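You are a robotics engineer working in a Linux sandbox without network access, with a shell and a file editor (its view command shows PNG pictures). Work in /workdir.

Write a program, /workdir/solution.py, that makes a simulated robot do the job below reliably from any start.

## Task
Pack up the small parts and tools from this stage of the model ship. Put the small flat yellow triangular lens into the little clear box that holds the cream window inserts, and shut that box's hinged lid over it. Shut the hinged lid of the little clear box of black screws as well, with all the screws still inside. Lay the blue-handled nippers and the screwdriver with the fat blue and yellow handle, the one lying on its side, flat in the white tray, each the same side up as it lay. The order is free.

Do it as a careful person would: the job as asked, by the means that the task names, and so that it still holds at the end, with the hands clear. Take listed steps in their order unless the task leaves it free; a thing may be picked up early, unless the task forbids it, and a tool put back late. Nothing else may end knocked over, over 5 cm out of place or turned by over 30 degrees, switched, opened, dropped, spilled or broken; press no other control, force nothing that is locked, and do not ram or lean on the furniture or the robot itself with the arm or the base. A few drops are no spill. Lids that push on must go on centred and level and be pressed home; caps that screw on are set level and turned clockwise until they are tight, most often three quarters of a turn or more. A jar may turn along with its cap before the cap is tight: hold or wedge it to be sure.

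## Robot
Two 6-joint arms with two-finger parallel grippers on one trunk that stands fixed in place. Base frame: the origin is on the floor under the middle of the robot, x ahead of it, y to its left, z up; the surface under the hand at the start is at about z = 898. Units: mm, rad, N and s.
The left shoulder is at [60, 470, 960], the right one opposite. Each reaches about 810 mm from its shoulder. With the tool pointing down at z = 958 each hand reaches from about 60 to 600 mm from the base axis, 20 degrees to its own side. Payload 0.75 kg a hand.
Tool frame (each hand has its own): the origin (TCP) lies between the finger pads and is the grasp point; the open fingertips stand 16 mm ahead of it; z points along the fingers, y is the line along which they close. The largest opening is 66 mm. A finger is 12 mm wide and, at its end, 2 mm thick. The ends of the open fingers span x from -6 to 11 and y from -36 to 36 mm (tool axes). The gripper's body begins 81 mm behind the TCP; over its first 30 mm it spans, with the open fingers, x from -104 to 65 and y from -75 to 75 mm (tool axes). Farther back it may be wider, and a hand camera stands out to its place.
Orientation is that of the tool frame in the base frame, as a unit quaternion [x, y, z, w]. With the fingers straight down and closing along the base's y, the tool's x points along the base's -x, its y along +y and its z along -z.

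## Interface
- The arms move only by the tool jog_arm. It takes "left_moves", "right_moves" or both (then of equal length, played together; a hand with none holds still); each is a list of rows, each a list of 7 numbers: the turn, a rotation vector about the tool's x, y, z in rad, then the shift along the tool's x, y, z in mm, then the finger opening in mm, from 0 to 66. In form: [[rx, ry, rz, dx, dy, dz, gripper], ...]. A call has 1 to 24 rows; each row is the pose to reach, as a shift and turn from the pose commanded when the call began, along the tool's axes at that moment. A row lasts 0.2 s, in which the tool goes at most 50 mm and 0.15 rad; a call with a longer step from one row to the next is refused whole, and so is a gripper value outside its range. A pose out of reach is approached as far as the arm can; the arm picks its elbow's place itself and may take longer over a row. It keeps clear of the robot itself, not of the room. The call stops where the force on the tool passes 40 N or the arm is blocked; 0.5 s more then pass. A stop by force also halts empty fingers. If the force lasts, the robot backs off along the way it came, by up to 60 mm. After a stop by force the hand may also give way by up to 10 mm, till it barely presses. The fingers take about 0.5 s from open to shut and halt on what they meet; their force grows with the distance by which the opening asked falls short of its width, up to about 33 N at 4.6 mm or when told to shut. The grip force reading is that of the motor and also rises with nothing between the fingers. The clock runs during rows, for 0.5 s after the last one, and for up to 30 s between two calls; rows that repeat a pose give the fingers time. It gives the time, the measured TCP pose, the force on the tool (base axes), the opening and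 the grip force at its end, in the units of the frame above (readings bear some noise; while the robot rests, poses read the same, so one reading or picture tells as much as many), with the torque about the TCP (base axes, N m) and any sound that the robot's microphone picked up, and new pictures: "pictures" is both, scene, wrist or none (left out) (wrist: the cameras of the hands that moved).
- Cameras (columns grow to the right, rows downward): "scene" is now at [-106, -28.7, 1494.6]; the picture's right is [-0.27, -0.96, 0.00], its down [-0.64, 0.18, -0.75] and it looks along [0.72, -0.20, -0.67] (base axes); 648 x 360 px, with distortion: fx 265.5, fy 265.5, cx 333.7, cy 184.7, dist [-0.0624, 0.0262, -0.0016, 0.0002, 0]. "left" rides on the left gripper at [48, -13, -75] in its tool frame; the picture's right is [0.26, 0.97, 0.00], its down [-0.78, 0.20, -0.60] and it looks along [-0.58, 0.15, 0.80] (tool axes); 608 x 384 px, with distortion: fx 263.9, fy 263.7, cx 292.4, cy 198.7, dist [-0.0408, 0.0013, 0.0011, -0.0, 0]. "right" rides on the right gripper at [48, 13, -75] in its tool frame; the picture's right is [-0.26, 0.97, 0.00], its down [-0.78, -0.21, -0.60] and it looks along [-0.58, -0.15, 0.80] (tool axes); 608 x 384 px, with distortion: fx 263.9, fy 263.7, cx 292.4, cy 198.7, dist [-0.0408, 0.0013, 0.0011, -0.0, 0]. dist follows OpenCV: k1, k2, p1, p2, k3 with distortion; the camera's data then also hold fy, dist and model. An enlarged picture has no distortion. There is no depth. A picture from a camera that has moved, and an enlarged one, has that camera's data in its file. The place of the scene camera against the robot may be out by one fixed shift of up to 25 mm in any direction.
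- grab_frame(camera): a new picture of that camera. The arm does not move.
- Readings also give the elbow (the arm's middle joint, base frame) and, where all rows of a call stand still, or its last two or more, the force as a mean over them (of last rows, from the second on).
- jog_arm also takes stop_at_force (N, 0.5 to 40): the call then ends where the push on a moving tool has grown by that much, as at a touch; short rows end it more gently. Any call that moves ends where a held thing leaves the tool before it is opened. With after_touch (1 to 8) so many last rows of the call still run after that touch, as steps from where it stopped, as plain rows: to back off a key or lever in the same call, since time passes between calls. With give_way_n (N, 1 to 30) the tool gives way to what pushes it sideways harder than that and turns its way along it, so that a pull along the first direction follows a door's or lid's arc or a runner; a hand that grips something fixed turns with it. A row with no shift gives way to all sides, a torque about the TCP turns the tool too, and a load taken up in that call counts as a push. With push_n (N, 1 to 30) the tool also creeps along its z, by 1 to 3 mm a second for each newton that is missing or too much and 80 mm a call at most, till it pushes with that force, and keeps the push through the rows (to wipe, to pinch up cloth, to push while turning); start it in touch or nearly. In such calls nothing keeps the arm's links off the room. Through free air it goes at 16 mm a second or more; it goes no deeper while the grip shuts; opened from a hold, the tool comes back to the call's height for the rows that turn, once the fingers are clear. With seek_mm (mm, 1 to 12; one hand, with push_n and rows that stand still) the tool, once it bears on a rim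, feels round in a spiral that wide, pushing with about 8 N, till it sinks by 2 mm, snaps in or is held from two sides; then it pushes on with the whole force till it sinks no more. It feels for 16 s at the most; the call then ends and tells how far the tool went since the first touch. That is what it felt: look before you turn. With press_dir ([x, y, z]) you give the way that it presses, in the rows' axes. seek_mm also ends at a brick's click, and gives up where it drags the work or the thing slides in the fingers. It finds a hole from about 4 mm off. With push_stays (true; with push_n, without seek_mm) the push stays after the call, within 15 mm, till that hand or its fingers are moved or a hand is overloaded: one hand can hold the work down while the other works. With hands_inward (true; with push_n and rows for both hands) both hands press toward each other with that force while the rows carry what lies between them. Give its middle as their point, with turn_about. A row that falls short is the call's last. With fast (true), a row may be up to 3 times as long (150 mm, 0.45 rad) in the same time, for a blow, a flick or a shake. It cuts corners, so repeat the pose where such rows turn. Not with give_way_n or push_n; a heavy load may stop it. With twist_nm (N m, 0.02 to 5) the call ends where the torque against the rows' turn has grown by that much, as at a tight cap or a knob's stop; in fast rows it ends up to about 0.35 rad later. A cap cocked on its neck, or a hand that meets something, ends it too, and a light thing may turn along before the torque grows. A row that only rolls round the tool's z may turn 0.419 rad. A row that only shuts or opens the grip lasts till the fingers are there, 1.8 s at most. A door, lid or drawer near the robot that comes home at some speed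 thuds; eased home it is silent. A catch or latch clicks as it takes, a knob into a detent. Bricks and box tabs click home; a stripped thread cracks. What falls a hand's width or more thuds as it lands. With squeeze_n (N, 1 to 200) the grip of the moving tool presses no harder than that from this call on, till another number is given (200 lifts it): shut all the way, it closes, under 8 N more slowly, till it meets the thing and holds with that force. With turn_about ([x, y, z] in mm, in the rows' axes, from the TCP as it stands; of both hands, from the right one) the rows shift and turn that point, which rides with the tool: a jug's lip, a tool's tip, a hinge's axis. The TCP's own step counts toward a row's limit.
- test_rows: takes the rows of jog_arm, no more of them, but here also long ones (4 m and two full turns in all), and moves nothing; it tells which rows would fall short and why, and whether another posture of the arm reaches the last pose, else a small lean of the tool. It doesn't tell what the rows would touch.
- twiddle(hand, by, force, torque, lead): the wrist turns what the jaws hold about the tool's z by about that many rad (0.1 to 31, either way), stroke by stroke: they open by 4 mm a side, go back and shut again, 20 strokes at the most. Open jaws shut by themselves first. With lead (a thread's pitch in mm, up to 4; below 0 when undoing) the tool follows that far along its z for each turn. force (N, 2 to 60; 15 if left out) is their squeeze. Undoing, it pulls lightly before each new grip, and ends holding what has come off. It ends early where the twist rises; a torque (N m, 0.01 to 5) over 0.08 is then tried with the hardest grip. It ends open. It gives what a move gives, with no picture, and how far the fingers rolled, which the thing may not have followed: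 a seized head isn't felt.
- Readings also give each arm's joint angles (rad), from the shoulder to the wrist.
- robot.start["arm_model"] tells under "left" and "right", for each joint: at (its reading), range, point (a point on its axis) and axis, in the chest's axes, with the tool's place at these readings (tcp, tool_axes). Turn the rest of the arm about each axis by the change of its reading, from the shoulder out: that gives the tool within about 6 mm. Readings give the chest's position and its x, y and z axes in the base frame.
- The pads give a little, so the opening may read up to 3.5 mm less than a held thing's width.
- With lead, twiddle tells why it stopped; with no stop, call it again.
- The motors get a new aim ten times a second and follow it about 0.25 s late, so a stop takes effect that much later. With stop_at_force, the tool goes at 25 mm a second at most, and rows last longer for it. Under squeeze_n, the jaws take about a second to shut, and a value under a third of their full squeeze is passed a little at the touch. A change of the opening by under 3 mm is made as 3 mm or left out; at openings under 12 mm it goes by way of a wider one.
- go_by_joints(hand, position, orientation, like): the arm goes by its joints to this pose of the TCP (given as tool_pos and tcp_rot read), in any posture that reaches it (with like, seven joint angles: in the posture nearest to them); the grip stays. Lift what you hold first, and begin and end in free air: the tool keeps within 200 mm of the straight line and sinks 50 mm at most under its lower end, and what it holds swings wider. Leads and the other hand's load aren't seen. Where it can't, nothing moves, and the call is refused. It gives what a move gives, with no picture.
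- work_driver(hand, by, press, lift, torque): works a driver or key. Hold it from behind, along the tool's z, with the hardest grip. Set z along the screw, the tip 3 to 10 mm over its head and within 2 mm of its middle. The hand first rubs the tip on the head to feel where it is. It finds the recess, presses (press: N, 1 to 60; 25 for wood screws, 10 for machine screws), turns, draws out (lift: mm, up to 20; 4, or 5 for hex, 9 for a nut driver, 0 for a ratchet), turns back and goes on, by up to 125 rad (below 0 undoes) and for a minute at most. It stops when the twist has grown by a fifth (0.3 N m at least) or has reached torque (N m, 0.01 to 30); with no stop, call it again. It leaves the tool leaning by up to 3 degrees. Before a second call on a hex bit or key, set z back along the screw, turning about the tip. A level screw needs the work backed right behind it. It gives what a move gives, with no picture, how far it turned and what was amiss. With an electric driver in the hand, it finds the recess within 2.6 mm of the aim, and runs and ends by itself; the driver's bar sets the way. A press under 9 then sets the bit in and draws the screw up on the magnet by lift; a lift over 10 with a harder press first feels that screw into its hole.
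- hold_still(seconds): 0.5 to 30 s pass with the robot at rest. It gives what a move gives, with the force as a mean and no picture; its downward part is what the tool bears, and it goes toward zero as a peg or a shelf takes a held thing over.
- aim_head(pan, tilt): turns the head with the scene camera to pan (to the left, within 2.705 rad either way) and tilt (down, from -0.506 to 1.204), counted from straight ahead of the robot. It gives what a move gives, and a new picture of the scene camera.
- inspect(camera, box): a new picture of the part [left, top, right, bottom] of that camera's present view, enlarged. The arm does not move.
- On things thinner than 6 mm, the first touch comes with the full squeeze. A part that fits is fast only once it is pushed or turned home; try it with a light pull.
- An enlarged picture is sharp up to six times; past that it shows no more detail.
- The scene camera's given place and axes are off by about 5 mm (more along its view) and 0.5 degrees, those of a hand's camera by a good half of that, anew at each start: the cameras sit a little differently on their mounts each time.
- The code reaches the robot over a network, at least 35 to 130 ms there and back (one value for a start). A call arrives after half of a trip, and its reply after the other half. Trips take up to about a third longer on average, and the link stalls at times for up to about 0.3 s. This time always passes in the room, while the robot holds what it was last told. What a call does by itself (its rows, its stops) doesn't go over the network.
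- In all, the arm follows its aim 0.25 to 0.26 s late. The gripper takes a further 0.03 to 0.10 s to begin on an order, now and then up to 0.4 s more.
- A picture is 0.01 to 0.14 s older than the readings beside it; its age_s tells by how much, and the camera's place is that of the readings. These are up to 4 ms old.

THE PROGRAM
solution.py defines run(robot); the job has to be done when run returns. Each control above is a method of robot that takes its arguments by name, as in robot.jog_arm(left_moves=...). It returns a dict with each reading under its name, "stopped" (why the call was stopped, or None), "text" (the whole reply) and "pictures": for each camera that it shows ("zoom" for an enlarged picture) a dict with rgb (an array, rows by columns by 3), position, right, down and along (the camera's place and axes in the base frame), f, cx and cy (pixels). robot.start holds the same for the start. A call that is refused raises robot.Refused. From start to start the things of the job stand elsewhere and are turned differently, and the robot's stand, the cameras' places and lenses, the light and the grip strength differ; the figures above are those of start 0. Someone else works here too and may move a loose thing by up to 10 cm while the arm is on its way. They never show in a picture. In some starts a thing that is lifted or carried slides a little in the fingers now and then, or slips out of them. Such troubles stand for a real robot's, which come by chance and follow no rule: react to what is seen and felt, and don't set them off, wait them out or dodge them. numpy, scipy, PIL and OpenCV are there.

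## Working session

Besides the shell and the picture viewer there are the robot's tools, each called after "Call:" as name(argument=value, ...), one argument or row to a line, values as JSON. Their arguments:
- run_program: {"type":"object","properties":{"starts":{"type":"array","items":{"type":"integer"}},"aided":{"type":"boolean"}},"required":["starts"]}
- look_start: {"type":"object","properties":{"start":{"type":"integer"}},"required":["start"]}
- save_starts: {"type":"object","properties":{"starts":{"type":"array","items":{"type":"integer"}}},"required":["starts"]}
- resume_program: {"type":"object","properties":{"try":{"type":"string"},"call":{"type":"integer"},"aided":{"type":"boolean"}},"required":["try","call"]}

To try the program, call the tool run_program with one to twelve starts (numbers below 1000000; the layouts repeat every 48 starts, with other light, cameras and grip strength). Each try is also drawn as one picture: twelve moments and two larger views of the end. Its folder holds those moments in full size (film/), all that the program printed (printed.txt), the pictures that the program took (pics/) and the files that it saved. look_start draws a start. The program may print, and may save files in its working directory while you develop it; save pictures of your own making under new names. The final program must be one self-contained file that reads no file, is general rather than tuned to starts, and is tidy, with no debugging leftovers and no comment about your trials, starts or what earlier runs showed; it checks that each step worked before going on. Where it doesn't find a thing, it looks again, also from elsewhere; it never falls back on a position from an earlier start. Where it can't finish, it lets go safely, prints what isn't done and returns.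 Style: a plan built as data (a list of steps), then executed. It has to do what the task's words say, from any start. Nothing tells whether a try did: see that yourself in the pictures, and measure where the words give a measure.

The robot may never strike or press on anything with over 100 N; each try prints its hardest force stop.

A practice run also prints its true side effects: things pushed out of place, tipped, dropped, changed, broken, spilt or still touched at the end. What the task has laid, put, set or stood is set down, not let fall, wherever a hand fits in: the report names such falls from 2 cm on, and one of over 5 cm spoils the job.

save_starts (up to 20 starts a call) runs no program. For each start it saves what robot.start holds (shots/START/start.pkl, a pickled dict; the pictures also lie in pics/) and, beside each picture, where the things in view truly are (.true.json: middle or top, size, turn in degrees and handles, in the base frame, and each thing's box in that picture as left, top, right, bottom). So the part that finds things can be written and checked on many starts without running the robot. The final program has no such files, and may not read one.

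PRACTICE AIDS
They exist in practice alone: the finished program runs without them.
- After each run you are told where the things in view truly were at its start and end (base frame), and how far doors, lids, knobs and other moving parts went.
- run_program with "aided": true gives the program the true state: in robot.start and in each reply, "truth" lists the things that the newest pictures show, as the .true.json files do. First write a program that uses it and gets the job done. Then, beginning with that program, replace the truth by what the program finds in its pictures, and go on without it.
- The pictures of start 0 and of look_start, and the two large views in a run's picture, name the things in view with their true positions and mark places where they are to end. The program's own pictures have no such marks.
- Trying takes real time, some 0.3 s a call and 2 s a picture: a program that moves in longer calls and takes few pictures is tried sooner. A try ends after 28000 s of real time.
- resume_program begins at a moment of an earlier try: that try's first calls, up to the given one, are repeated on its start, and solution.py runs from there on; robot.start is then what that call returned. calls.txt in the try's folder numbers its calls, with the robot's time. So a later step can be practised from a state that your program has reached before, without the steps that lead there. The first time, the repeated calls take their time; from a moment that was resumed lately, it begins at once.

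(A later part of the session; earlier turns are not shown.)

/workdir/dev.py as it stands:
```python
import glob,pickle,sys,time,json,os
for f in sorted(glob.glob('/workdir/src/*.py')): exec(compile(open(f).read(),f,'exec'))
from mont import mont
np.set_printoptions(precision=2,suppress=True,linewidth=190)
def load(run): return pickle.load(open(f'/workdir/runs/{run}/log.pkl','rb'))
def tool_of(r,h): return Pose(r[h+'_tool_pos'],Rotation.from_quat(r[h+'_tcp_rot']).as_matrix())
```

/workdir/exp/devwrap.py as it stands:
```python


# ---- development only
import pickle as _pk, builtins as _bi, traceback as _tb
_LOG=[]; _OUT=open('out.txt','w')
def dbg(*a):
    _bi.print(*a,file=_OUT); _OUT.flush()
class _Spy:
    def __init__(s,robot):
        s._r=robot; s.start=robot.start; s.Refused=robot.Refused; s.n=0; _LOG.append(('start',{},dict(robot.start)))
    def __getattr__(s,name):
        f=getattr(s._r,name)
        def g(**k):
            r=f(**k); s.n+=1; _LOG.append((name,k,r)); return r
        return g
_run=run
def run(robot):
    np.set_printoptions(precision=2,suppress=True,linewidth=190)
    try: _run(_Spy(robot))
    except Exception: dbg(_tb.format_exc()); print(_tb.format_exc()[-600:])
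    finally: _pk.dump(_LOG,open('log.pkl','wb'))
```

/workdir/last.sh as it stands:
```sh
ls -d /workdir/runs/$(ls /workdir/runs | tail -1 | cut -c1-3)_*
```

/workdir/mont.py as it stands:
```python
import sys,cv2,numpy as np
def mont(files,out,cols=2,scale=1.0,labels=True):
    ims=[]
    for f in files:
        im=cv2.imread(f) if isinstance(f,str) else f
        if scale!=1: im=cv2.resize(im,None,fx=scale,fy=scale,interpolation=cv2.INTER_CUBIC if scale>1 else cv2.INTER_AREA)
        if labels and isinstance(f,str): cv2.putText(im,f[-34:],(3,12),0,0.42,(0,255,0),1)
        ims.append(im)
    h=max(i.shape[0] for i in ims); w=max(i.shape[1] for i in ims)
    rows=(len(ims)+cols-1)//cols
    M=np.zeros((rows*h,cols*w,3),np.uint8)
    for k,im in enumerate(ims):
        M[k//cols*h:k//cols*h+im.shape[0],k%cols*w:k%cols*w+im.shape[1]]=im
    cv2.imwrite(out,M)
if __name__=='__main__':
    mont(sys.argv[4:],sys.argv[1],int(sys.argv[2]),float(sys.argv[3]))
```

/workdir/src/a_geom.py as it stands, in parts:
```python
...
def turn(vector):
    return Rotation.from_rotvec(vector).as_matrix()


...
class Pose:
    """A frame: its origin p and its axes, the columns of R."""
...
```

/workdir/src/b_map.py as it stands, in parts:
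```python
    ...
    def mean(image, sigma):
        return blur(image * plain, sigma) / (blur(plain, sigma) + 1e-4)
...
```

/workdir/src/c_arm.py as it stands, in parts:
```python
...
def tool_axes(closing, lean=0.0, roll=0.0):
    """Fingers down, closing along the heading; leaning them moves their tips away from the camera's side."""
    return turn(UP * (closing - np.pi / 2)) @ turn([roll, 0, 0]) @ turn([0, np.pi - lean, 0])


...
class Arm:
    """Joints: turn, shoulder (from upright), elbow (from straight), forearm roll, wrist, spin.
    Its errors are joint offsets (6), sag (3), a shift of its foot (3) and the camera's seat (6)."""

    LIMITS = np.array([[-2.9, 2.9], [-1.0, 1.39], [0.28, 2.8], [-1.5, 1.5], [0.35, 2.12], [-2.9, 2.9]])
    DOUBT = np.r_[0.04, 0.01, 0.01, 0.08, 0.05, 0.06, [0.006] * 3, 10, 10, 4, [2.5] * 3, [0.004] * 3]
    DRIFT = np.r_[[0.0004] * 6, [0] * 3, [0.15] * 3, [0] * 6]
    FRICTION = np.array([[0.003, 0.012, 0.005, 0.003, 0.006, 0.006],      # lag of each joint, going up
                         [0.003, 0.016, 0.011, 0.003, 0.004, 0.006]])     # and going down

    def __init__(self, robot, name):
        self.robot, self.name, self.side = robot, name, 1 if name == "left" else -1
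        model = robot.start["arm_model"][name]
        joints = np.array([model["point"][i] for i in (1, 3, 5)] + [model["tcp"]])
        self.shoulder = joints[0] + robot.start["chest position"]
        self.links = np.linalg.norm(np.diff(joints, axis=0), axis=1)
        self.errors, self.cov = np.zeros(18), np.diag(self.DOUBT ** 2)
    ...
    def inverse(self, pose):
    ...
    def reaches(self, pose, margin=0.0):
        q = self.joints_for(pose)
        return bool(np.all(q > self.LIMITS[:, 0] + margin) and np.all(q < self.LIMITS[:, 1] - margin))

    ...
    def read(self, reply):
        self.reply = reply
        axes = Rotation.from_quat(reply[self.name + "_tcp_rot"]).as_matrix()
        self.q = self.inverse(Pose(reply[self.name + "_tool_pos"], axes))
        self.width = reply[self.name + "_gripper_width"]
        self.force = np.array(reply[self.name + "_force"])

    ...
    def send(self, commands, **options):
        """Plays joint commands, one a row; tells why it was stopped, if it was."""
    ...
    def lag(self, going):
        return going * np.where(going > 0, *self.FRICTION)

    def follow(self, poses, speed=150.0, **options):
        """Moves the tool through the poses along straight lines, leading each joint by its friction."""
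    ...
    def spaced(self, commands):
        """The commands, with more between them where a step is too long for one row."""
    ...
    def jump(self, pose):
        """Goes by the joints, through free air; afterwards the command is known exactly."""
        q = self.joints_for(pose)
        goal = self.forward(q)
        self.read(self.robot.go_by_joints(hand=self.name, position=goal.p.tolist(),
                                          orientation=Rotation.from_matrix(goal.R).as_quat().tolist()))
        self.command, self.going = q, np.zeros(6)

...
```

Call:
run_program(
  starts=[1],
  aided=true,
)

```text
start 1: the program ran to its end; ended at 154 s after 151 calls; force stops 1, the hardest at 40 N; side effects: none; picture: runs/007_start1/film.png
truly, at the start (base frame, mm): yellow lens middle [381.0, 66.0, 898.0], turned 81.0 degrees; window box middle [364.0, -34.0, 905.0], turned -90.0 degrees; window box lid middle [402.0, -34.0, 939.0], turned to 105.0 degrees (shut 0.0, open 150.0); screw box lid middle [427.0, -110.0, 938.0], turned to 105.0 degrees (shut 0.0, open 178.0); sprue nippers middle [478.0, -36.0, 901.0], turned -111.0 degrees; parts tray top [430.0, -260.0, 900.0], turned 0.0 degrees; cross-head screwdriver middle [321.0, -170.0, 910.0], turned -17.0 degrees; window insert middle [350.0, -21.0, 903.0], turned 78.0 degrees; window insert middle [363.0, -19.0, 903.0], turned 13.0 degrees; small screw middle [373.0, -126.0, 903.0], turned 139.0 degrees; window insert middle [350.0, -35.0, 903.0], turned 84.0 degrees; small screw middle [382.0, -126.0, 903.0], turned -31.0 degrees; small screw middle [374.0, -118.0, 903.0], turned -78.0 degrees; window insert middle [362.0, -34.0, 903.0], turned -1.0 degrees; small screw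 middle [381.0, -118.0, 903.0], turned 148.0 degrees; small screw middle [373.0, -110.0, 903.0], turned 164.0 degrees
truly, at the end (base frame, mm): yellow lens middle [381.0, 66.0, 898.0], turned 81.0 degrees; window box middle [364.0, -34.0, 905.0], turned -90.0 degrees; window box lid middle [402.0, -34.0, 939.0], turned to 105.0 degrees (shut 0.0, open 150.0); screw box lid middle [427.0, -110.0, 938.0], turned to 105.0 degrees (shut 0.0, open 178.0); sprue nippers middle [478.0, -36.0, 901.0], turned -111.0 degrees; parts tray top [430.0, -260.0, 900.0], turned 0.0 degrees; cross-head screwdriver middle [321.0, -170.0, 910.0], turned -17.0 degrees; parts tray middle [430.0, -260.0, 907.0], turned 0.0 degrees; window insert middle [350.0, -21.0, 903.0], turned 78.0 degrees; window insert middle [363.0, -19.0, 903.0], turned 13.0 degrees; window insert middle [350.0, -35.0, 903.0], turned 84.0 degrees; window insert middle [362.0, -34.0, 903.0], turned -1.0 degrees; window insert middle [379.0, -20.0, 903.0], turned 42.0 degrees; window insert middle [351.0, -48.0, 903.0], turned 33.0 degrees; window insert middle [362.0, -49.0, 903.0], turned 37.0 degrees; window insert middle [379.0, -36.0, 903.0], turned 49.0 degrees
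truly, parts that move: window box lid turns from 0 (shut) to 150 (open) degrees: 105 at the start, 105 to 105 on the way, 105 at the end; screw box lid turns from 0 (shut) to 178 (open) degrees: 105 at the start, 105 to 105 on the way, 105 at the end; nipper handle turns from 0 (shut) to 16 (open) degrees: -0 at the start, -0 to -0 on the way, -0 at the end
Traceback (most recent call last):
  File "solution.py", line 514, in run
    try: _run(_Spy(robot))
         ~~~~^^^^^^^^^^^^^
  File "solution.py", line 490, in run
    n=robot.n; a.settle(P2,tries=1)
               ~~~~~~~~^^^^^^^^^^^^
  File "solution.py", line 453, in settle
    raise Trouble(f"the {self.name} arm was stopped: {self.reply['stopped']}")
<run_path>.Trouble: the right arm was stopped: stopped in row 7 (right hand): the force on the tool passed its limit at 40 N (the readings are from after the stop); the commanded pose is now the measured one
```

```bash
cd /workdir; cat $(sh last.sh)/out.txt | cut -c1-150 | head -60; cat > t6.py <<'E'
from dev import *
for run in sys.argv[1:]:
  L=load(run)
  for h in('right','left'):
    D=[k for n,k,r in L if n=='lag' and k['h']==h]
    for j in range(6):
        print(h,j,*['%+d: %5.1f +-%4.1f (%d)'%(s,np.mean(v),np.std(v),len(v)) for s in(1,-1) for v in[[1000*(k['c']-k['q'])[j] for k in D[0::3]+D[1::3] if k['g'][j]==s]]])
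E
python3 t6.py $(basename $(sh last.sh))
```

```text
time_s: 1.1
left_tool_pos: [287.2, 43.6, 1097.2]
left_tcp_rot: [0.0, 1.0, 0.007, -0.003]
left_force: [0.0, 1.0, -0.2]
left_wrist_torque: [-0.12, 0.06, -0.01]
left_gripper_width: 66.0
left_grip_force: 
r [ 382. -284. 1016.] [ 0.8 -0.1  6.9] [-0.2  0.9  6.9] [ 0.2 -0.   0.9] [-0.1 -0.1 -0.6]
r [ 382. -284. 1001.] [1.4 0.3 5. ] [0.3 0.2 4.5] [0.4 0.1 2.7] [1.2 0.6 1.9] [1.3 0.7 2.2]
r [ 385. -286. 1001.] [1.7 0.4 6.2] [-1.9  1.   2.8] [ 0.2 -0.4  3.2] [-0.2  0.5  0.7] [ 0.6  0.8 -1. ]
r [ 365. -245. 1026.] [0.4 0.5 6.2] [-1.3 -1.   3.4] [ 0.2 -0.2  2.7] [0.9 1.5 1.3] [-0.1 -0.2  0.8]
r [ 365. -245. 1011.] [0.5 0.3 5.8] [1.  0.6 5.5] [-0.4 -1.   2.9] [ 0.1 -0.9  0.2] [-0.6  0.   4.8]
r [ 368. -247. 1011.] [0.8 0.5 4.4] [-0.7 -0.3  2.3] [0.7 0.7 3. ] [2.1 0.  1.3] [-0.2 -0.6  4.3]
r [ 431. -152. 1023.] [0.4 1.8 9.8] [-0.5 -1.7  3.2] [0.  0.3 7.9] [ 0.2  0.1 -1.2] [ 0.4 -0.5  6.3]
r [ 431. -152. 1008.] [0.9 0.6 7.2] [-0.1 -0.7  7. ] [-0.2 -0.1  2.4] [ 0.9  0.4 -0.2] [0.4 0.1 8.5]
r [ 434. -154. 1008.] [ 1.4 -0.2  7.2] [-2.2  0.1  3. ] [0.3 0.3 3.9] [ 0.5  0.3 -1. ] [ 0.2 -0.8  6.3]
r [ 430.  -70. 1029.] [ 0.5 -0.2 10.3] [-1.3 -2.2  6. ] [-0.5 -1.   7.9] [0.4 1.6 3. ] [0.3 0.1 0. ]
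r [ 430.  -70. 1014.] [ 0.1  0.3 -0.5]
r [ 433.  -72. 1014.] [-1.2 -0.   9.2] [-0.6 -0.2  6.8] [-0.2  0.1  9. ] [ 1.9 -0.5  1.7] [-0.2 -0.  -1.7]
r [ 425. -153. 1021.] [ 1.  -1.5 15.1] [ 0.7 -0.1  0.4] [-1.5 -1.1  6.4] [ 0.5 -0.6  7.9] [ 1.2 -0.5  7.3]
r [ 425. -153. 1006.] [0.5 0.5 5.3] [-0.  -0.7  7.5] [0.5 0.3 1.9] [0.2 0.1 1.5] [ 0.6 -0.5  0.5]
r [ 428. -155. 1006.] [0.1 0.7 7.8] [-0.4 -0.4  6.7] [ 1.2 -0.9  8.2] [1.3 0.3 1.6] [ 0.5  0.2 -0. ]
r [ 383.  -17. 1035.] [-1.6  1.  11.4] [-1.6 -1.8  7.4] [ 0.9 -1.8  8.7] [0.3 0.6 0.5] [ 1.6 -0.2 -1.7]
r [ 383.  -17. 1020.] [ 0.3 -1.   9.5] [-0.5 -0.3 11.8] [ 0.1  0.5 -1.9] [-0.7 -0.6  7. ] [ 0.  -0.9  8.7]
r [ 386.  -19. 1020.] [-0.6 -0.9 12.4] [-0.7 -1.1  7.7] [ 1.1  0.6 -2.5] [ 0.   0.4 10.7] [-1.8 -0.1  4.2]
r [ 408. -253. 1034.] [-1.  -1.4  9.2] [0.5 1.3 1. ] [ 0.3 -0.4  5.1] [-0.2 -0.5  4.3] [-0.1 -0.4  3.8]
r [ 408. -253. 1019.] [ 0.6 -0.2  1.2] [ 0.2 -0.2  4.5] [1.2 0.9 3. ] [-0.  -0.7  0.2] [ 0.7 -0.5  2.4]
r [ 411. -255. 1019.] [ 0.8 -0.2  6.9] [-1.2  0.3  5.2] [ 1.  -0.   3.9] [1.5 0.5 1.9] [ 0.2 -0.2  0.6]
r [ 382. -143. 1040.] [ 0.5 -0.3  8.2] [-0.8 -1.5  6.4] [-0.  -1.   5.1] [ 0.3  0.7 -0.7] [ 0.6 -0.7  7.2]
r [ 382. -143. 1025.] [-0.  -0.3  7.4] [-0.1 -1.   6.4] [0.8 0.5 0.4] [ 0.7  0.5 -0.3] [-0.6 -0.4  5.6]
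r [ 385. -145. 1025.] [ 1.  -0.4  4.8] [-1.  -0.8  1.7] [-0.4 -0.3  5.5] [0.4 0.1 2.2] [ 0.3 -0.2 -0.3]
r [ 417. -232. 1018.] [-0.3 -0.3 11.4] [-0.4 -0.6 -0.5] [0.7 0.2 6.1] [-0.  -0.3  5.4] [-0.6 -0.5  4.9]
r [ 417. -232. 1003.] [0.2 0.2 1.5] [-0.4 -0.2  4.6] [0.9 0.7 3. ] [0.9 0.7 2.6] [ 0.1 -1.1 -0.6]
r [ 420. -234. 1003.] [ 0.6 -0.6  7.2] [-1.6  0.3  5.4] [-0.3 -0.3  2.6] [0.4 0.5 0.4] [ 1.1 -0.1  6.4]
r [ 296. -254. 1044.] [-0.1 -1.3  5.1] [0.8 0.2 0.7] [ 0.4 -0.9 -1.3] [-1.   0.2  4. ] [ 0.2 -0.7  4.1]
r [ 296. -254. 1029.] [ 0.9 -0.2  1.5] [-0.6 -0.3  3.4] [0.6 1.2 1. ] [ 0.1  0.3 -0.9] [ 0.1 -1.6  3.5]
r [ 299. -256. 1029.] [0.9 0.2 3.2] [-0.4  0.5  1.7] [ 0.3 -0.4 -0. ]
Traceback (most recent call last):
  File "solution.py", line 514, in run
    try: _run(_Spy(robot))
         ~~~~^^^^^^^^^^^^^
  File "solution.py", line 490, in run
    n=robot.n; a.settle(P2,tries=1)
               ~~~~~~~~^^^^^^^^^^^^
  File "solution.py", line 453, in settle
    raise Trouble(f"the {self.name} arm was stopped: {self.reply['stopped']}")
<run_path>.Trouble: the right arm was stopped: stopped in row 7 (right hand): the force on the tool passed its limit at 40 N (the readings are from af

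right 0 +1:  12.3 +-28.6 (10) -1:  -3.1 +- 1.0 (9)
right 1 +1:  35.3 +-101.8 (9) -1: -30.3 +- 8.6 (12)
right 2 +1:   4.5 +- 4.0 (15) -1: -107.1 +-197.7 (6)
right 3 +1:   0.7 +- 2.3 (7) -1:  -5.2 +- 6.8 (13)
right 4 +1:  30.4 +-60.0 (7) -1:  -7.8 +- 3.9 (14)
right 5 +1:  18.4 +-47.3 (12) -1:  -4.2 +- 3.6 (7)
left 0 +1:   nan +- nan (0) -1:   nan +- nan (0)
left 1 +1:   nan +- nan (0) -1:   nan +- nan (0)
left 2 +1:   nan +- nan (0) -1:   nan +- nan (0)
left 3 +1:   nan +- nan (0) -1:   nan +- nan (0)
left 4 +1:   nan +- nan (0) -1:   nan +- nan (0)
left 5 +1:   nan +- nan (0) -1:   nan +- nan (0)
numpy/_core/fromnumeric.py:3860: RuntimeWarning: Mean of empty slice.
  return _methods._mean(a, axis=axis, dtype=dtype,
numpy/_core/_methods.py:144: RuntimeWarning: invalid value encountered in scalar divide
  ret = ret.dtype.type(ret / rcount)
numpy/_core/_methods.py:222: RuntimeWarning: Degrees of freedom <= 0 for slice
  ret = _var(a, axis=axis, dtype=dtype, out=out, ddof=ddof,
numpy/_core/_methods.py:180: RuntimeWarning: invalid value encountered in divide
  arrmean = um.true_divide(arrmean, div, out=arrmean,
numpy/_core/_methods.py:214: RuntimeWarning: invalid value encountered in scalar divide
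  ret = ret.dtype.type(ret / rcount)
```

```bash
cd /workdir; cat > t7.py <<'E'
from dev import *
L=load(sys.argv[1])
class R: start=L[0][2]
a=Arm(R,'right')
calls=[x for x in L if x[0] in('jog_arm','go_by_joints')]
for n,k,r in calls[-3:]:
    print(len(k['right_moves']),r['right_tool_pos'],r['left_tool_pos'],r['stopped'],[l for l in r['text'].split('\n') if not l.startswith(('left_','right_','chest','head','time'))])
cmd=None
for n,k,r in calls[:34]:
    q0=a.q; a.read(r)
    if n=='go_by_joints': cmd=Pose(k['position'],Rotation.from_quat(k['orientation']).as_matrix())
    else: w=k['right_moves'][-1]; cmd=cmd@Pose(w[3:6],turn(w[:3]))
    c=a.inverse(cmd)
    print('%2d'%len(k.get('right_moves',[])),'dq',(1000*(a.q-q0)).round().astype(int),'lag',(1000*(c-a.q)).round().astype(int))
E
python3 t7.py 007_start1
```

```text
2 [276.4, -57.4, 986.3] [283.7, 43.1, 1097.1] None ["right joints allow a turn about the tool's z of: [2.269, -3.665]", 'the right wrist leant on something, up to 13 N']
4 [353.1, -176.6, 961.0] [285.3, 43.2, 1097.2] None ["right joints allow a turn about the tool's z of: [2.618, -3.316]"]
7 [285.1, -400.9, 919.3] [285.6, 43.2, 1097.2] stopped in row 7 (right hand): the force on the tool passed its limit at 40 N (the readings are from after the stop); the commanded pose is now the measured one ["right joints allow a turn about the tool's z of: [3.316, -2.618]", 'stops so far: 1, the hardest at 40 N', 'stopped in row 7 (right hand): the force on the tool passed its limit at 40 N (the readings are from after the stop); the commanded pose is now the measured one']
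 0 dq [-302 -180  310    1 -108 -304] lag [ -5 -29   2  -2  -2  -1]
12 dq [ -62  112   81   35 -290 -960] lag [ -4  -1  -1   3  -3 -10]
 1 dq [-4  0  0  0 -2 -6] lag [ -2 -29 -17  -1   3   2]
 1 dq [  2 -11  -7   1   5   4] lag [  4 -32 -17  -2   4  -2]
 1 dq [ 0 -5  1  0 -4 -3] lag [  4 -30  -1  -4  -2   0]
 1 dq [  3  19  46  -3 -47  -7] lag [ 1  4 -1 -1 -4 -1]
 1 dq [-2  0 -2  2 -3 10] lag [ -3 -24 -15   3   3   1]
 1 dq [-1  0 -6  2  8 -6] lag [  1 -33 -14  -2   1  -5]
 1 dq [ 1 -8  8 -3 -7  2] lag [  3 -32  -1  -3  -2  -1]
 1 dq [ 0  0  1  0 -1  0] lag [  0   0 -19   0   9  -1]
 1 dq [-8 16 -7  1  5 -8] lag [ -4   2 -18   3   6  -8]
 1 dq [ -6   1 -12   0   1  -6] lag [  1 -27 -14   0  -2   4]
 1 dq [ 7 -4  6 -3 -2 10] lag [  0 -35   4   3  -4  -6]
 1 dq [-5 -6 -1  4  1 -8] lag [ -1 -36 -11   1   0  -4]
 1 dq [ 0 -8  4  0 -2 -1] lag [  5 -31  -4  -5   2   4]
13 dq [ 146   74 -158  -45  186  953] lag [  3  -2 -14  -2   3   9]
 1 dq [  1   1 -10  -1   1   3] lag [ -1 -30  -8   2  -8  -1]
 1 dq [ -2 -11  12   4  -8  -2] lag [ -3 -33   0   1  -4   1]
 1 dq [ 0 -3  0 -5  7  1] lag [  0 -33 -16   0   3   1]
 1 dq [ 0  1 -3  4 -6 -1] lag [  1   0 -17   2  -1   2]
 1 dq [  1  16  47  -2 -47   7] lag [ 0  1 -1 -3 -2  1]
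 1 dq [-1  0 -1  2  4 -7] lag [  1 -27 -16  -2   3  -4]
 1 dq [ 3 -1 -8 -4 -1  4] lag [  1 -37 -12  -1  -6  -2]
 1 dq [ -1 -11   5   4  -6  -2] lag [ -4 -36   4   1  -2   0]
 1 dq [-2 11  2 -1  0  0] lag [ -2   2 -14  -4  10   0]
 1 dq [-7  3 -5 -1  8 -7] lag [ -3 -25 -14  -3   3  -7]
 1 dq [-2 -1 -6  2 -1  0] lag [  1 -33 -12  -1  -5  -2]
 1 dq [-1 -6 10  2 -5 -5] lag [  5 -34  -3  -3   4   3]
 1 dq [ 5 -4 -1 -3  4  6] lag [  2 -33 -17  -3   6  -2]
 1 dq [-1 14 -8 -2  2 -1] lag [ -5   0 -16   1  -2  -1]
 6 dq [  81  317 -475   -9   81 -396] lag [  4   3 -28  -1  13  -5]
 1 dq [  3   6 -31   3  17   1] lag [  3 -31 -14   2   2   0]
 1 dq [-3 -1 16  2 -8 -1] lag [ -1 -46   3  -3  -7   1]
 1 dq [  1 -20   3  -1  -9  -2] lag [  4 -40 -16  -5  -1   3]
```

```bash
cd /workdir; cat > exp/e5.py <<'E'
def run(robot):
    rng=np.random.default_rng(1)
    arms=[Arm(robot,n) for n in('right','left')]
    for a in arms: a.jump(Pose([210,430*a.side,1110],tool_axes(np.pi/2)))
    def rec(a,kind):
        _LOG.append(('lag',dict(h=a.name,q=a.q,c=a.command,g=a.going,kind=kind,F=a.force),{}))
    for a in arms:
        s=a.side
        a.jump(Pose([330,300*s,1080],tool_axes(np.pi/2)))
        for i in range(14):
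            while True:
                P=Pose([rng.uniform(280,480),s*rng.uniform(-60,300),rng.uniform(1020,1050)],tool_axes(np.pi/2+rng.uniform(-1,1),rng.uniform(0,.4)))
                if a.reaches(P,0.05): break
            a.follow([P]); rec(a,'big')
            for k in range(3):
                g=rng.choice([-1,1],6); d=g*rng.uniform(0.004,0.012,6)
                q0=a.q; a.going=g
                a.send(a.spaced([a.q+d+a.lag(g)])); rec(a,'small'); _LOG[-1][1]['dq']=a.q-q0
                if k==0:
                    a.read(robot.hold_still(seconds=0.5)); rec(a,'wait'); _LOG[-1][1]['dq']=a.q-q0
        a.jump(Pose([210,430*s,1110],tool_axes(np.pi/2)))
E
python3 - <<'E'
s=open('/workdir/src/c_arm.py').read()
s=s.replace('''[[0.003, 0.012, 0.005, 0.003, 0.006, 0.006],      # lag of each joint, going up
                         [0.003, 0.016, 0.011, 0.003, 0.004, 0.006]])''','''[[0.004, 0.003, 0.003, 0.003, 0.007, 0.006],      # lag of each joint, going up
                         [0.004, 0.036, 0.018, 0.003, 0.006, 0.006]])''')
open('/workdir/src/c_arm.py','w').write(s)
E
cat src/*.py exp/e5.py exp/devwrap.py > solution.py
cat > t6.py <<'E'
from dev import *
for run in sys.argv[1:]:
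  L=load(os.path.basename(run))
  for h in('right','left'):
    D=[k for n,k,r in L if n=='lag' and k['h']==h]
    print(run[-10:],h)
    for j in range(6):
        out=[]
        for kind in('small','wait'):
          for s in(1,-1):
            E=[k for k in D if k['kind']==kind and k['dq'][j]*s>0.002]
            y=np.array([1000*(k['c']-k['q'])[j] for k in E])
            lev=np.array([np.sin([k['q'][1],k['q'][1]+k['q'][2],k['q'][[1,2,4]].sum()]) for k in E])
            if len(y)<3: out.append('-'); continue
            if j in(1,2,4) and kind=='small':
                x=lev@{1:[.55,.35,.1],2:[0,.75,.25],4:[0,0,1]}[j]
                p=np.polyfit(x-x.mean(),y,1); out.append('%+d: %5.1f %+5.1f*(x-%.2f) +-%3.1f'%(s,p[1],p[0],x.mean(),np.std(y-np.polyval(p,x-x.mean()))))
            else: out.append('%+d: %5.1f +-%3.1f'%(s,y.mean(),y.std()))
        print('  ',j,' | '.join(out))
E
```

```text
(no output)
```

Call:
run_program(
  starts=[1,3],
  aided=true,
)

```text
start 1: the program ran to its end; ended at 197 s after 148 calls; force stops 0; side effects: none; picture: runs/008_start1/film.png
truly, at the start (base frame, mm): yellow lens middle [381.0, 66.0, 898.0], turned 81.0 degrees; window box middle [364.0, -34.0, 905.0], turned -90.0 degrees; window box lid middle [402.0, -34.0, 939.0], turned to 105.0 degrees (shut 0.0, open 150.0); screw box lid middle [427.0, -110.0, 938.0], turned to 105.0 degrees (shut 0.0, open 178.0); sprue nippers middle [478.0, -36.0, 901.0], turned -111.0 degrees; parts tray top [430.0, -260.0, 900.0], turned 0.0 degrees; cross-head screwdriver middle [321.0, -170.0, 910.0], turned -17.0 degrees; window insert middle [350.0, -21.0, 903.0], turned 78.0 degrees; window insert middle [363.0, -19.0, 903.0], turned 13.0 degrees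; small screw middle [373.0, -126.0, 903.0], turned 139.0 degrees; window insert middle [350.0, -35.0, 903.0], turned 84.0 degrees; small screw middle [382.0, -126.0, 903.0], turned -31.0 degrees; small screw middle [374.0, -118.0, 903.0], turned -78.0 degrees; window insert middle [362.0, -34.0, 903.0], turned -1.0 degrees; small screw middle [381.0, -118.0, 903.0], turned 148.0 degrees; small screw middle [373.0, -110.0, 903.0], turned 164.0 degrees
truly, at the end (base frame, mm): yellow lens middle [381.0, 66.0, 898.0], turned 81.0 degrees; window box middle [364.0, -34.0, 905.0], turned -90.0 degrees; window box lid middle [402.0, -34.0, 939.0], turned to 105.0 degrees (shut 0.0, open 150.0); screw box lid middle [427.0, -110.0, 938.0], turned to 105.0 degrees (shut 0.0, open 178.0); sprue nippers middle [478.0, -36.0, 901.0], turned -111.0 degrees; parts tray top [430.0, -260.0, 900.0], turned 0.0 degrees; cross-head screwdriver middle [321.0, -170.0, 910.0], turned -17.0 degrees; bridge deck middle [348.0, 613.0, 907.0], turned -90.0 degrees; parts tray middle [430.0, -260.0, 907.0], turned 0.0 degrees; white charging plug middle [526.0, 469.0, 900.0], turned 180.0 degrees; pipette middle [543.0, 408.0, 905.0], turned 8.0 degrees; work light key middle [573.0, 443.0, 936.0], slid to -0.0 (shut 0.0, open 1.0); model holder stand middle [560.0, -542.0, 930.0], turned -90.0 degrees; small screw middle [373.0, -126.0, 903.0], turned 139.0 degrees; small screw middle [382.0, -126.0, 903.0], turned -31.0 degrees; mixing cup middle [581.0, 391.0, 920.0], turned -50.0 degrees
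truly, parts that move: window box lid turns from 0 (shut) to 150 (open) degrees: 105 at the start, 105 to 105 on the way, 105 at the end; screw box lid turns from 0 (shut) to 178 (open) degrees: 105 at the start, 105 to 105 on the way, 105 at the end; work light key slides from 0 (shut) to 1 (open) mm: -0 at the start, -0 to -0 on the way, -0 at the end; nipper handle turns from 0 (shut) to 16 (open) degrees: -0 at the start, -0 to -0 on the way, -0 at the end; remote number 7 key slides from 0 (shut) to 1 (open) mm: -0 at the start, -0 to -0 on the way, -0 at the end; remote number 8 key slides from 0 (shut) to 1 (open) mm: -0 at the start, -0 to -0 on the way, -0 at the end; tweezers leg turns from 0 (shut) to 5 (open) degrees: -0 at the start, -0 to -0 on the way, -0 at the end; remote number 4 key slides from 0 (shut) to 1 (open) mm: -0 at the start, -0 to -0 on the way, -0 at the end

start 3: the program ran to its end; ended at 184 s after 147 calls; force stops 0; side effects: none; picture: runs/008_start3/film.png
truly, at the start (base frame, mm): yellow lens middle [475.0, -8.0, 898.0], turned 131.0 degrees; window box middle [372.0, 25.0, 905.0], turned -137.0 degrees; window box lid middle [398.0, -3.0, 939.0], turned to 105.0 degrees (shut 0.0, open 150.0); screw box lid middle [477.0, -60.0, 938.0], turned to 105.0 degrees (shut 0.0, open 178.0); sprue nippers middle [560.0, -80.0, 902.0], turned -90.0 degrees; parts tray top [480.0, -210.0, 900.0], turned 0.0 degrees; cross-head screwdriver middle [371.0, -120.0, 910.0], turned -17.0 degrees; window insert middle [353.0, 24.0, 903.0], turned -13.0 degrees; window insert middle [361.0, 35.0, 903.0], turned 38.0 degrees; window insert middle [360.0, 16.0, 903.0], turned -9.0 degrees; window insert middle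 [372.0, 44.0, 903.0], turned 31.0 degrees; window insert middle [371.0, 26.0, 903.0], turned -48.0 degrees; window insert middle [382.0, 36.0, 903.0], turned -33.0 degrees; window insert middle [371.0, 5.0, 903.0], turned 37.0 degrees; window insert middle [381.0, 13.0, 903.0], turned 2.0 degrees; window insert middle [392.0, 24.0, 903.0], turned -4.0 degrees
truly, at the end (base frame, mm): yellow lens middle [475.0, -8.0, 898.0], turned 131.0 degrees; window box middle [372.0, 25.0, 905.0], turned -137.0 degrees; window box lid middle [398.0, -3.0, 939.0], turned to 105.0 degrees (shut 0.0, open 150.0); screw box lid middle [477.0, -60.0, 938.0], turned to 105.0 degrees (shut 0.0, open 178.0); sprue nippers middle [560.0, -80.0, 902.0], turned -90.0 degrees; parts tray top [480.0, -210.0, 900.0], turned 0.0 degrees; cross-head screwdriver middle [371.0, -120.0, 910.0], turned -17.0 degrees; bridge deck middle [398.0, 663.0, 907.0], turned -90.0 degrees; metal ship frame middle [385.0, -730.0, 903.0], turned -90.0 degrees; parts tray middle [480.0, -210.0, 907.0], turned 0.0 degrees; model holder stand middle [610.0, -492.0, 930.0], turned -90.0 degrees; pipette middle [593.0, 458.0, 905.0], turned 8.0 degrees; white charging plug middle [577.0, 519.0, 900.0], turned 180.0 degrees; cable clip middle [607.0, 355.0, 906.0], turned -62.0 degrees
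truly, parts that move: window box lid turns from 0 (shut) to 150 (open) degrees: 105 at the start, 105 to 105 on the way, 105 at the end; screw box lid turns from 0 (shut) to 178 (open) degrees: 105 at the start, 105 to 105 on the way, 105 at the end; nipper handle turns from 0 (shut) to 16 (open) degrees: -0 at the start, -0 to -0 on the way, -0 at the end; work light key slides from 0 (shut) to 1 (open) mm: -0 at the start, -0 to -0 on the way, -0 at the end; tweezers leg turns from 0 (shut) to 5 (open) degrees: -0 at the start, -0 to -0 on the way, -0 at the end
```

```bash
cd /workdir; python3 t6.py $(sh last.sh)
```

```text
008_start1 right
   0 +1:   3.5 +-1.5 | -1:  -2.2 +-1.3 | +1:   2.8 +-1.2 | -1:  -2.0 +-1.2
   1 +1:  -4.8 -36.6*(x-0.59) +-10.6 | -1: -34.8 -39.9*(x-0.51) +-2.2 | +1: -13.2 +-16.5 | -1: -33.9 +-5.1
   2 +1:   1.1 +14.4*(x-0.77) +-3.4 | -1: -13.9 -41.6*(x-0.77) +-4.3 | +1:   0.9 +-2.7 | -1: -10.2 +-4.9
   3 +1:   1.7 +-2.6 | -1:  -4.3 +-2.2 | +1:   0.6 +-2.4 | -1:  -3.3 +-2.1
   4 +1:   3.3  -2.7*(x-0.10) +-3.5 | -1:  -5.2  -5.4*(x-0.11) +-2.1 | +1:   0.6 +-3.8 | -1:  -5.1 +-2.0
   5 +1:   4.6 +-2.9 | -1:  -2.0 +-2.2 | +1:   4.7 +-2.2 | -1:  -1.7 +-2.3
008_start1 left
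   0 +1:   3.4 +-1.6 | -1:  -3.4 +-1.4 | +1:   3.2 +-1.1 | -1:  -2.6 +-1.3
   1 +1:  -1.0 -11.1*(x-0.54) +-2.0 | -1: -35.5 -49.4*(x-0.50) +-1.4 | +1:  -2.6 +-2.5 | -1: -36.8 +-2.2
   2 +1:   0.4  +9.3*(x-0.79) +-2.9 | -1: -15.5 -11.5*(x-0.78) +-3.3 | +1:  -0.4 +-2.0 | -1: -14.0 +-3.6
   3 +1:   3.6 +-3.4 | -1:  -2.5 +-2.3 | +1:   1.5 +-2.5 | -1:  -2.4 +-2.8
   4 +1:   4.0  -4.1*(x-0.14) +-3.7 | -1:  -4.8  +1.5*(x-0.16) +-3.1 | +1:   2.7 +-2.3 | -1:  -1.5 +-1.4
   5 +1:   3.0 +-2.7 | -1:  -2.5 +-3.1 | +1:   3.1 +-1.0 | -1:  -1.8 +-2.1
008_start3 right
   0 +1:   2.3 +-1.8 | -1:  -3.6 +-2.1 | +1:   2.4 +-2.1 | -1:  -3.6 +-1.7
   1 +1:  -4.5 -35.4*(x-0.58) +-11.4 | -1: -33.6 -41.6*(x-0.48) +-2.5 | +1:  -2.4 +-5.4 | -1: -32.6 +-4.1
   2 +1:  -0.0 +68.3*(x-0.77) +-3.8 | -1: -10.8 -74.1*(x-0.78) +-4.6 | +1:  -0.2 +-3.7 | -1:  -8.8 +-6.0
   3 +1:   2.2 +-2.6 | -1:  -4.3 +-1.9 | +1:   1.3 +-3.9 | -1:  -4.2 +-1.6
   4 +1:   1.2 -19.2*(x-0.10) +-4.2 | -1:  -4.7  +5.3*(x-0.10) +-2.6 | +1:  -0.1 +-5.6 | -1:  -4.7 +-3.8
   5 +1:   4.1 +-3.2 | -1:  -4.4 +-2.8 | +1:   3.6 +-4.3 | -1:  -4.6 +-2.9
008_start3 left
   0 +1:   3.7 +-2.5 | -1:  -2.7 +-2.4 | +1:   4.4 +-2.1 | -1:  -2.8 +-1.9
   1 +1:  -2.1 -32.8*(x-0.54) +-9.5 | -1: -35.1 -49.3*(x-0.50) +-2.1 | +1:  -0.0 +-3.9 | -1: -36.5 +-0.8
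   2 +1:   1.4 +26.8*(x-0.79) +-4.2 | -1: -16.5 -71.4*(x-0.78) +-5.0 | +1:  -1.3 +-6.4 | -1: -14.8 +-2.9
   3 +1:   3.5 +-3.0 | -1:  -3.5 +-2.2 | +1:   1.0 +-1.0 | -1:  -4.0 +-2.7
   4 +1:   5.0  -3.5*(x-0.14) +-3.0 | -1:  -5.4  -1.2*(x-0.16) +-3.4 | +1:   3.4 +-3.1 | -1:  -4.7 +-4.7
   5 +1:   4.5 +-3.3 | -1:  -2.4 +-4.0 | +1:   5.9 +-1.2 | -1:   0.0 +-4.0
```

```bash
cd /workdir; cat > t7.py <<'E'
from dev import *
L=load(sys.argv[1]); i=0; c0=None
for (n0,k0,r0),(n,k,r) in zip(L,L[1:]):
    if n!='lag' or k['h']!='right': continue
    i+=1
    if i>32: break
    ja=np.array(r0['right_joint angles'])[[0,1,3,4,5,6]]
    f=lambda v:' '.join('%4d'%round(1000*x) for x in v)
    print('%-5s'%k['kind'],'e%.2f'%k['q'][2],'| dcmd',f(k['c']-c0) if c0 is not None and k['kind']!='big' else ' '*29,'| dq',f(k['q']-q0) if k['kind']!='big' else ' '*29,'| lag',f(k['c']-k['q']),'| ik-read',f(k['q']-ja-[0,.196,-.196,0,0,0]), '%.1f'%r0['time_s'])
    c0=k['c'];q0=k['q']
E
python3 t7.py 008_start1
```

```text
big   e1.53 | dcmd                               | dq                               | lag   -5    0   -3    5   -1   -7 | ik-read   -1    0    1    0   -2   -1 8.3
small e1.52 | dcmd   18  -40  -25    6  -11   -9 | dq    8   -5  -13   10   -6  -17 | lag    4  -36  -15    2   -6    0 | ik-read    0    0    2    1   -3   -2 9.2
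wait  e1.52 | dcmd    0    0    0    0    0    0 | dq    1   -1   -3    2    0    1 | lag    4  -34  -12    0   -7    0 | ik-read    1   -1    1    0   -1    1 10.3
small e1.51 | dcmd  -15   -7  -13  -13   20  -14 | dq   -9  -12   -7   -7    6  -10 | lag   -2  -29  -17   -6    7   -4 | ik-read    0    0   -1    2    0   -1 11.1
small e1.51 | dcmd  -10   38   26   20  -22   15 | dq  -10   12    2   11   -4    8 | lag   -2   -3    6    4  -10    3 | ik-read    0    2   -1    1    1    0 11.9
big   e1.17 | dcmd                               | dq                               | lag    4    2  -23   -5   11    6 | ik-read    1   -1    1   -2   -1    3 13.7
small e1.18 | dcmd    9   12   35   -4  -28  -20 | dq   10   15   12   -5  -14  -12 | lag    3   -1    0   -4   -3   -3 | ik-read   -1    0    1    0   -1    0 14.5
wait  e1.18 | dcmd    0    0    0    0    0    0 | dq    0    1    1    0    0    0 | lag    3   -2   -1   -4   -3   -2 | ik-read   -1    0    0    0    0    0 15.7
small e1.20 | dcmd   11   15   14   13  -13   -9 | dq   13   12   17    3  -15   -7 | lag    2    0   -3    6   -1   -4 | ik-read    0    0    0    0   -1    2 16.5
small e1.19 | dcmd  -17  -44  -21    1   17   20 | dq  -11   -7   -4    4    8   17 | lag   -4  -37  -20    4    9   -1 | ik-read    1    0   -1    0    0    3 17.3
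big   e0.54 | dcmd                               | dq                               | lag    2   -5  -18   -4    0    1 | ik-read    0    2   -1    0    0    3 21.1
small e0.54 | dcmd   13   16   30   -3  -16  -18 | dq   10   18    6   -2   -8  -20 | lag    5   -7    5   -5   -7    2 | ik-read   -1    0    1    0   -1    0 22.0
wait  e0.54 | dcmd    0    0    0    0    0    0 | dq    1    3    0    0    1    1 | lag    4  -10    6   -5   -8    1 | ik-read    0    2   -2    0   -1    1 23.1
small e0.54 | dcmd    6   23  -29   18   -3   15 | dq    9   19   -9    8   -6   11 | lag    1   -6  -15    6   -4    6 | ik-read    0    0    1   -2   -2    2 23.9
small e0.52 | dcmd  -14  -36  -10  -13   17  -19 | dq  -12    1  -18   -3   15  -15 | lag   -2  -42   -7   -4   -2    1 | ik-read   -1   -2    3    1   -2    1 24.9
big   e1.55 | dcmd                               | dq                               | lag    2  -40   12    0   -8   -1 | ik-read    1    1    0   -1    0    2 27.0
small e1.56 | dcmd  -17   -3    0    9  -10   13 | dq  -12  -11   13   11  -14    7 | lag   -2  -31   -2   -3   -4    5 | ik-read   -1   -1    0    1    0    0 27.8
wait  e1.56 | dcmd    0    0    0    0    0    0 | dq   -1    0    0    0    0    1 | lag   -1  -31   -2   -2   -4    4 | ik-read    0    1   -1   -1    0    1 28.9
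small e1.56 | dcmd  -13  -15  -21   -8   18  -20 | dq  -12  -15   -4   -5    6  -11 | lag   -2  -31  -19   -5    8   -4 | ik-read    0    0    2    0   -3    2 29.8
small e1.55 | dcmd   16  -12   -7   15  -19   16 | dq    8  -10  -12   13   -4    6 | lag    6  -33  -14   -3   -7    6 | ik-read   -1    0    0    0   -4   -1 30.6
big   e1.08 | dcmd                               | dq                               | lag    2   -3  -17   -6    6    7 | ik-read   -2    2   -3    0    1   -3 33.1
small e1.07 | dcmd   11   18  -11   17    5    6 | dq   12   17  -12    6    8   11 | lag    1   -3  -16    5    4    3 | ik-read    0    1   -2    0    0    1 33.9
wait  e1.07 | dcmd    0    0    0    0    0    0 | dq    1    1    1    0   -2    1 | lag    0   -4  -17    5    5    2 | ik-read    1    0    1   -3   -2    2 35.0
small e1.05 | dcmd   14  -39  -11  -16    7   16 | dq   13    0  -15   -8   11   15 | lag    2  -43  -13   -4    1    2 | ik-read    2    0    0   -1    0    1 35.9
small e1.06 | dcmd  -11   -3   22   -7   12   15 | dq   -5   -3    9   -9   10   16 | lag   -4  -43   -1   -2    3    1 | ik-read    0   -1    0    0   -1    3 36.9
big   e1.65 | dcmd                               | dq                               | lag   -5  -29    1    4   -3   -4 | ik-read    1    0   -1   -1   -1    2 41.1
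small e1.64 | dcmd   15  -19  -29  -14   19   17 | dq    4  -19  -14   -1   16    3 | lag    6  -28  -15   -9    0   10 | ik-read    1    0    0   -1   -1    0 41.9
wait  e1.63 | dcmd    0    0    0    0    0    0 | dq    2    0   -4   -3    3    3 | lag    3  -28  -11   -6   -3    8 | ik-read    0    1   -2   -1   -1    2 43.0
small e1.64 | dcmd  -15  -20   20   19  -11  -19 | dq   -9  -21    9   14   -8  -10 | lag   -3  -27    0   -1   -5   -2 | ik-read    1    1    0    0    0    2 43.9
small e1.63 | dcmd  -13   36  -29  -11   23  -13 | dq  -16    7  -11   -5   13  -15 | lag    0    2  -18   -7    5    0 | ik-read    0    1    1   -1   -1    3 44.7
big   e1.46 | dcmd                               | dq                               | lag    2    1  -17   -3    7    9 | ik-read    1    0    0   -1   -2    0 47.9
small e1.47 | dcmd   10  -44   30   -9  -24  -24 | dq    9   -7   10   -7   -8  -15 | lag    4  -37    3   -5   -9   -1 | ik-read   -1    0   -1    1    0    0 48.7
```

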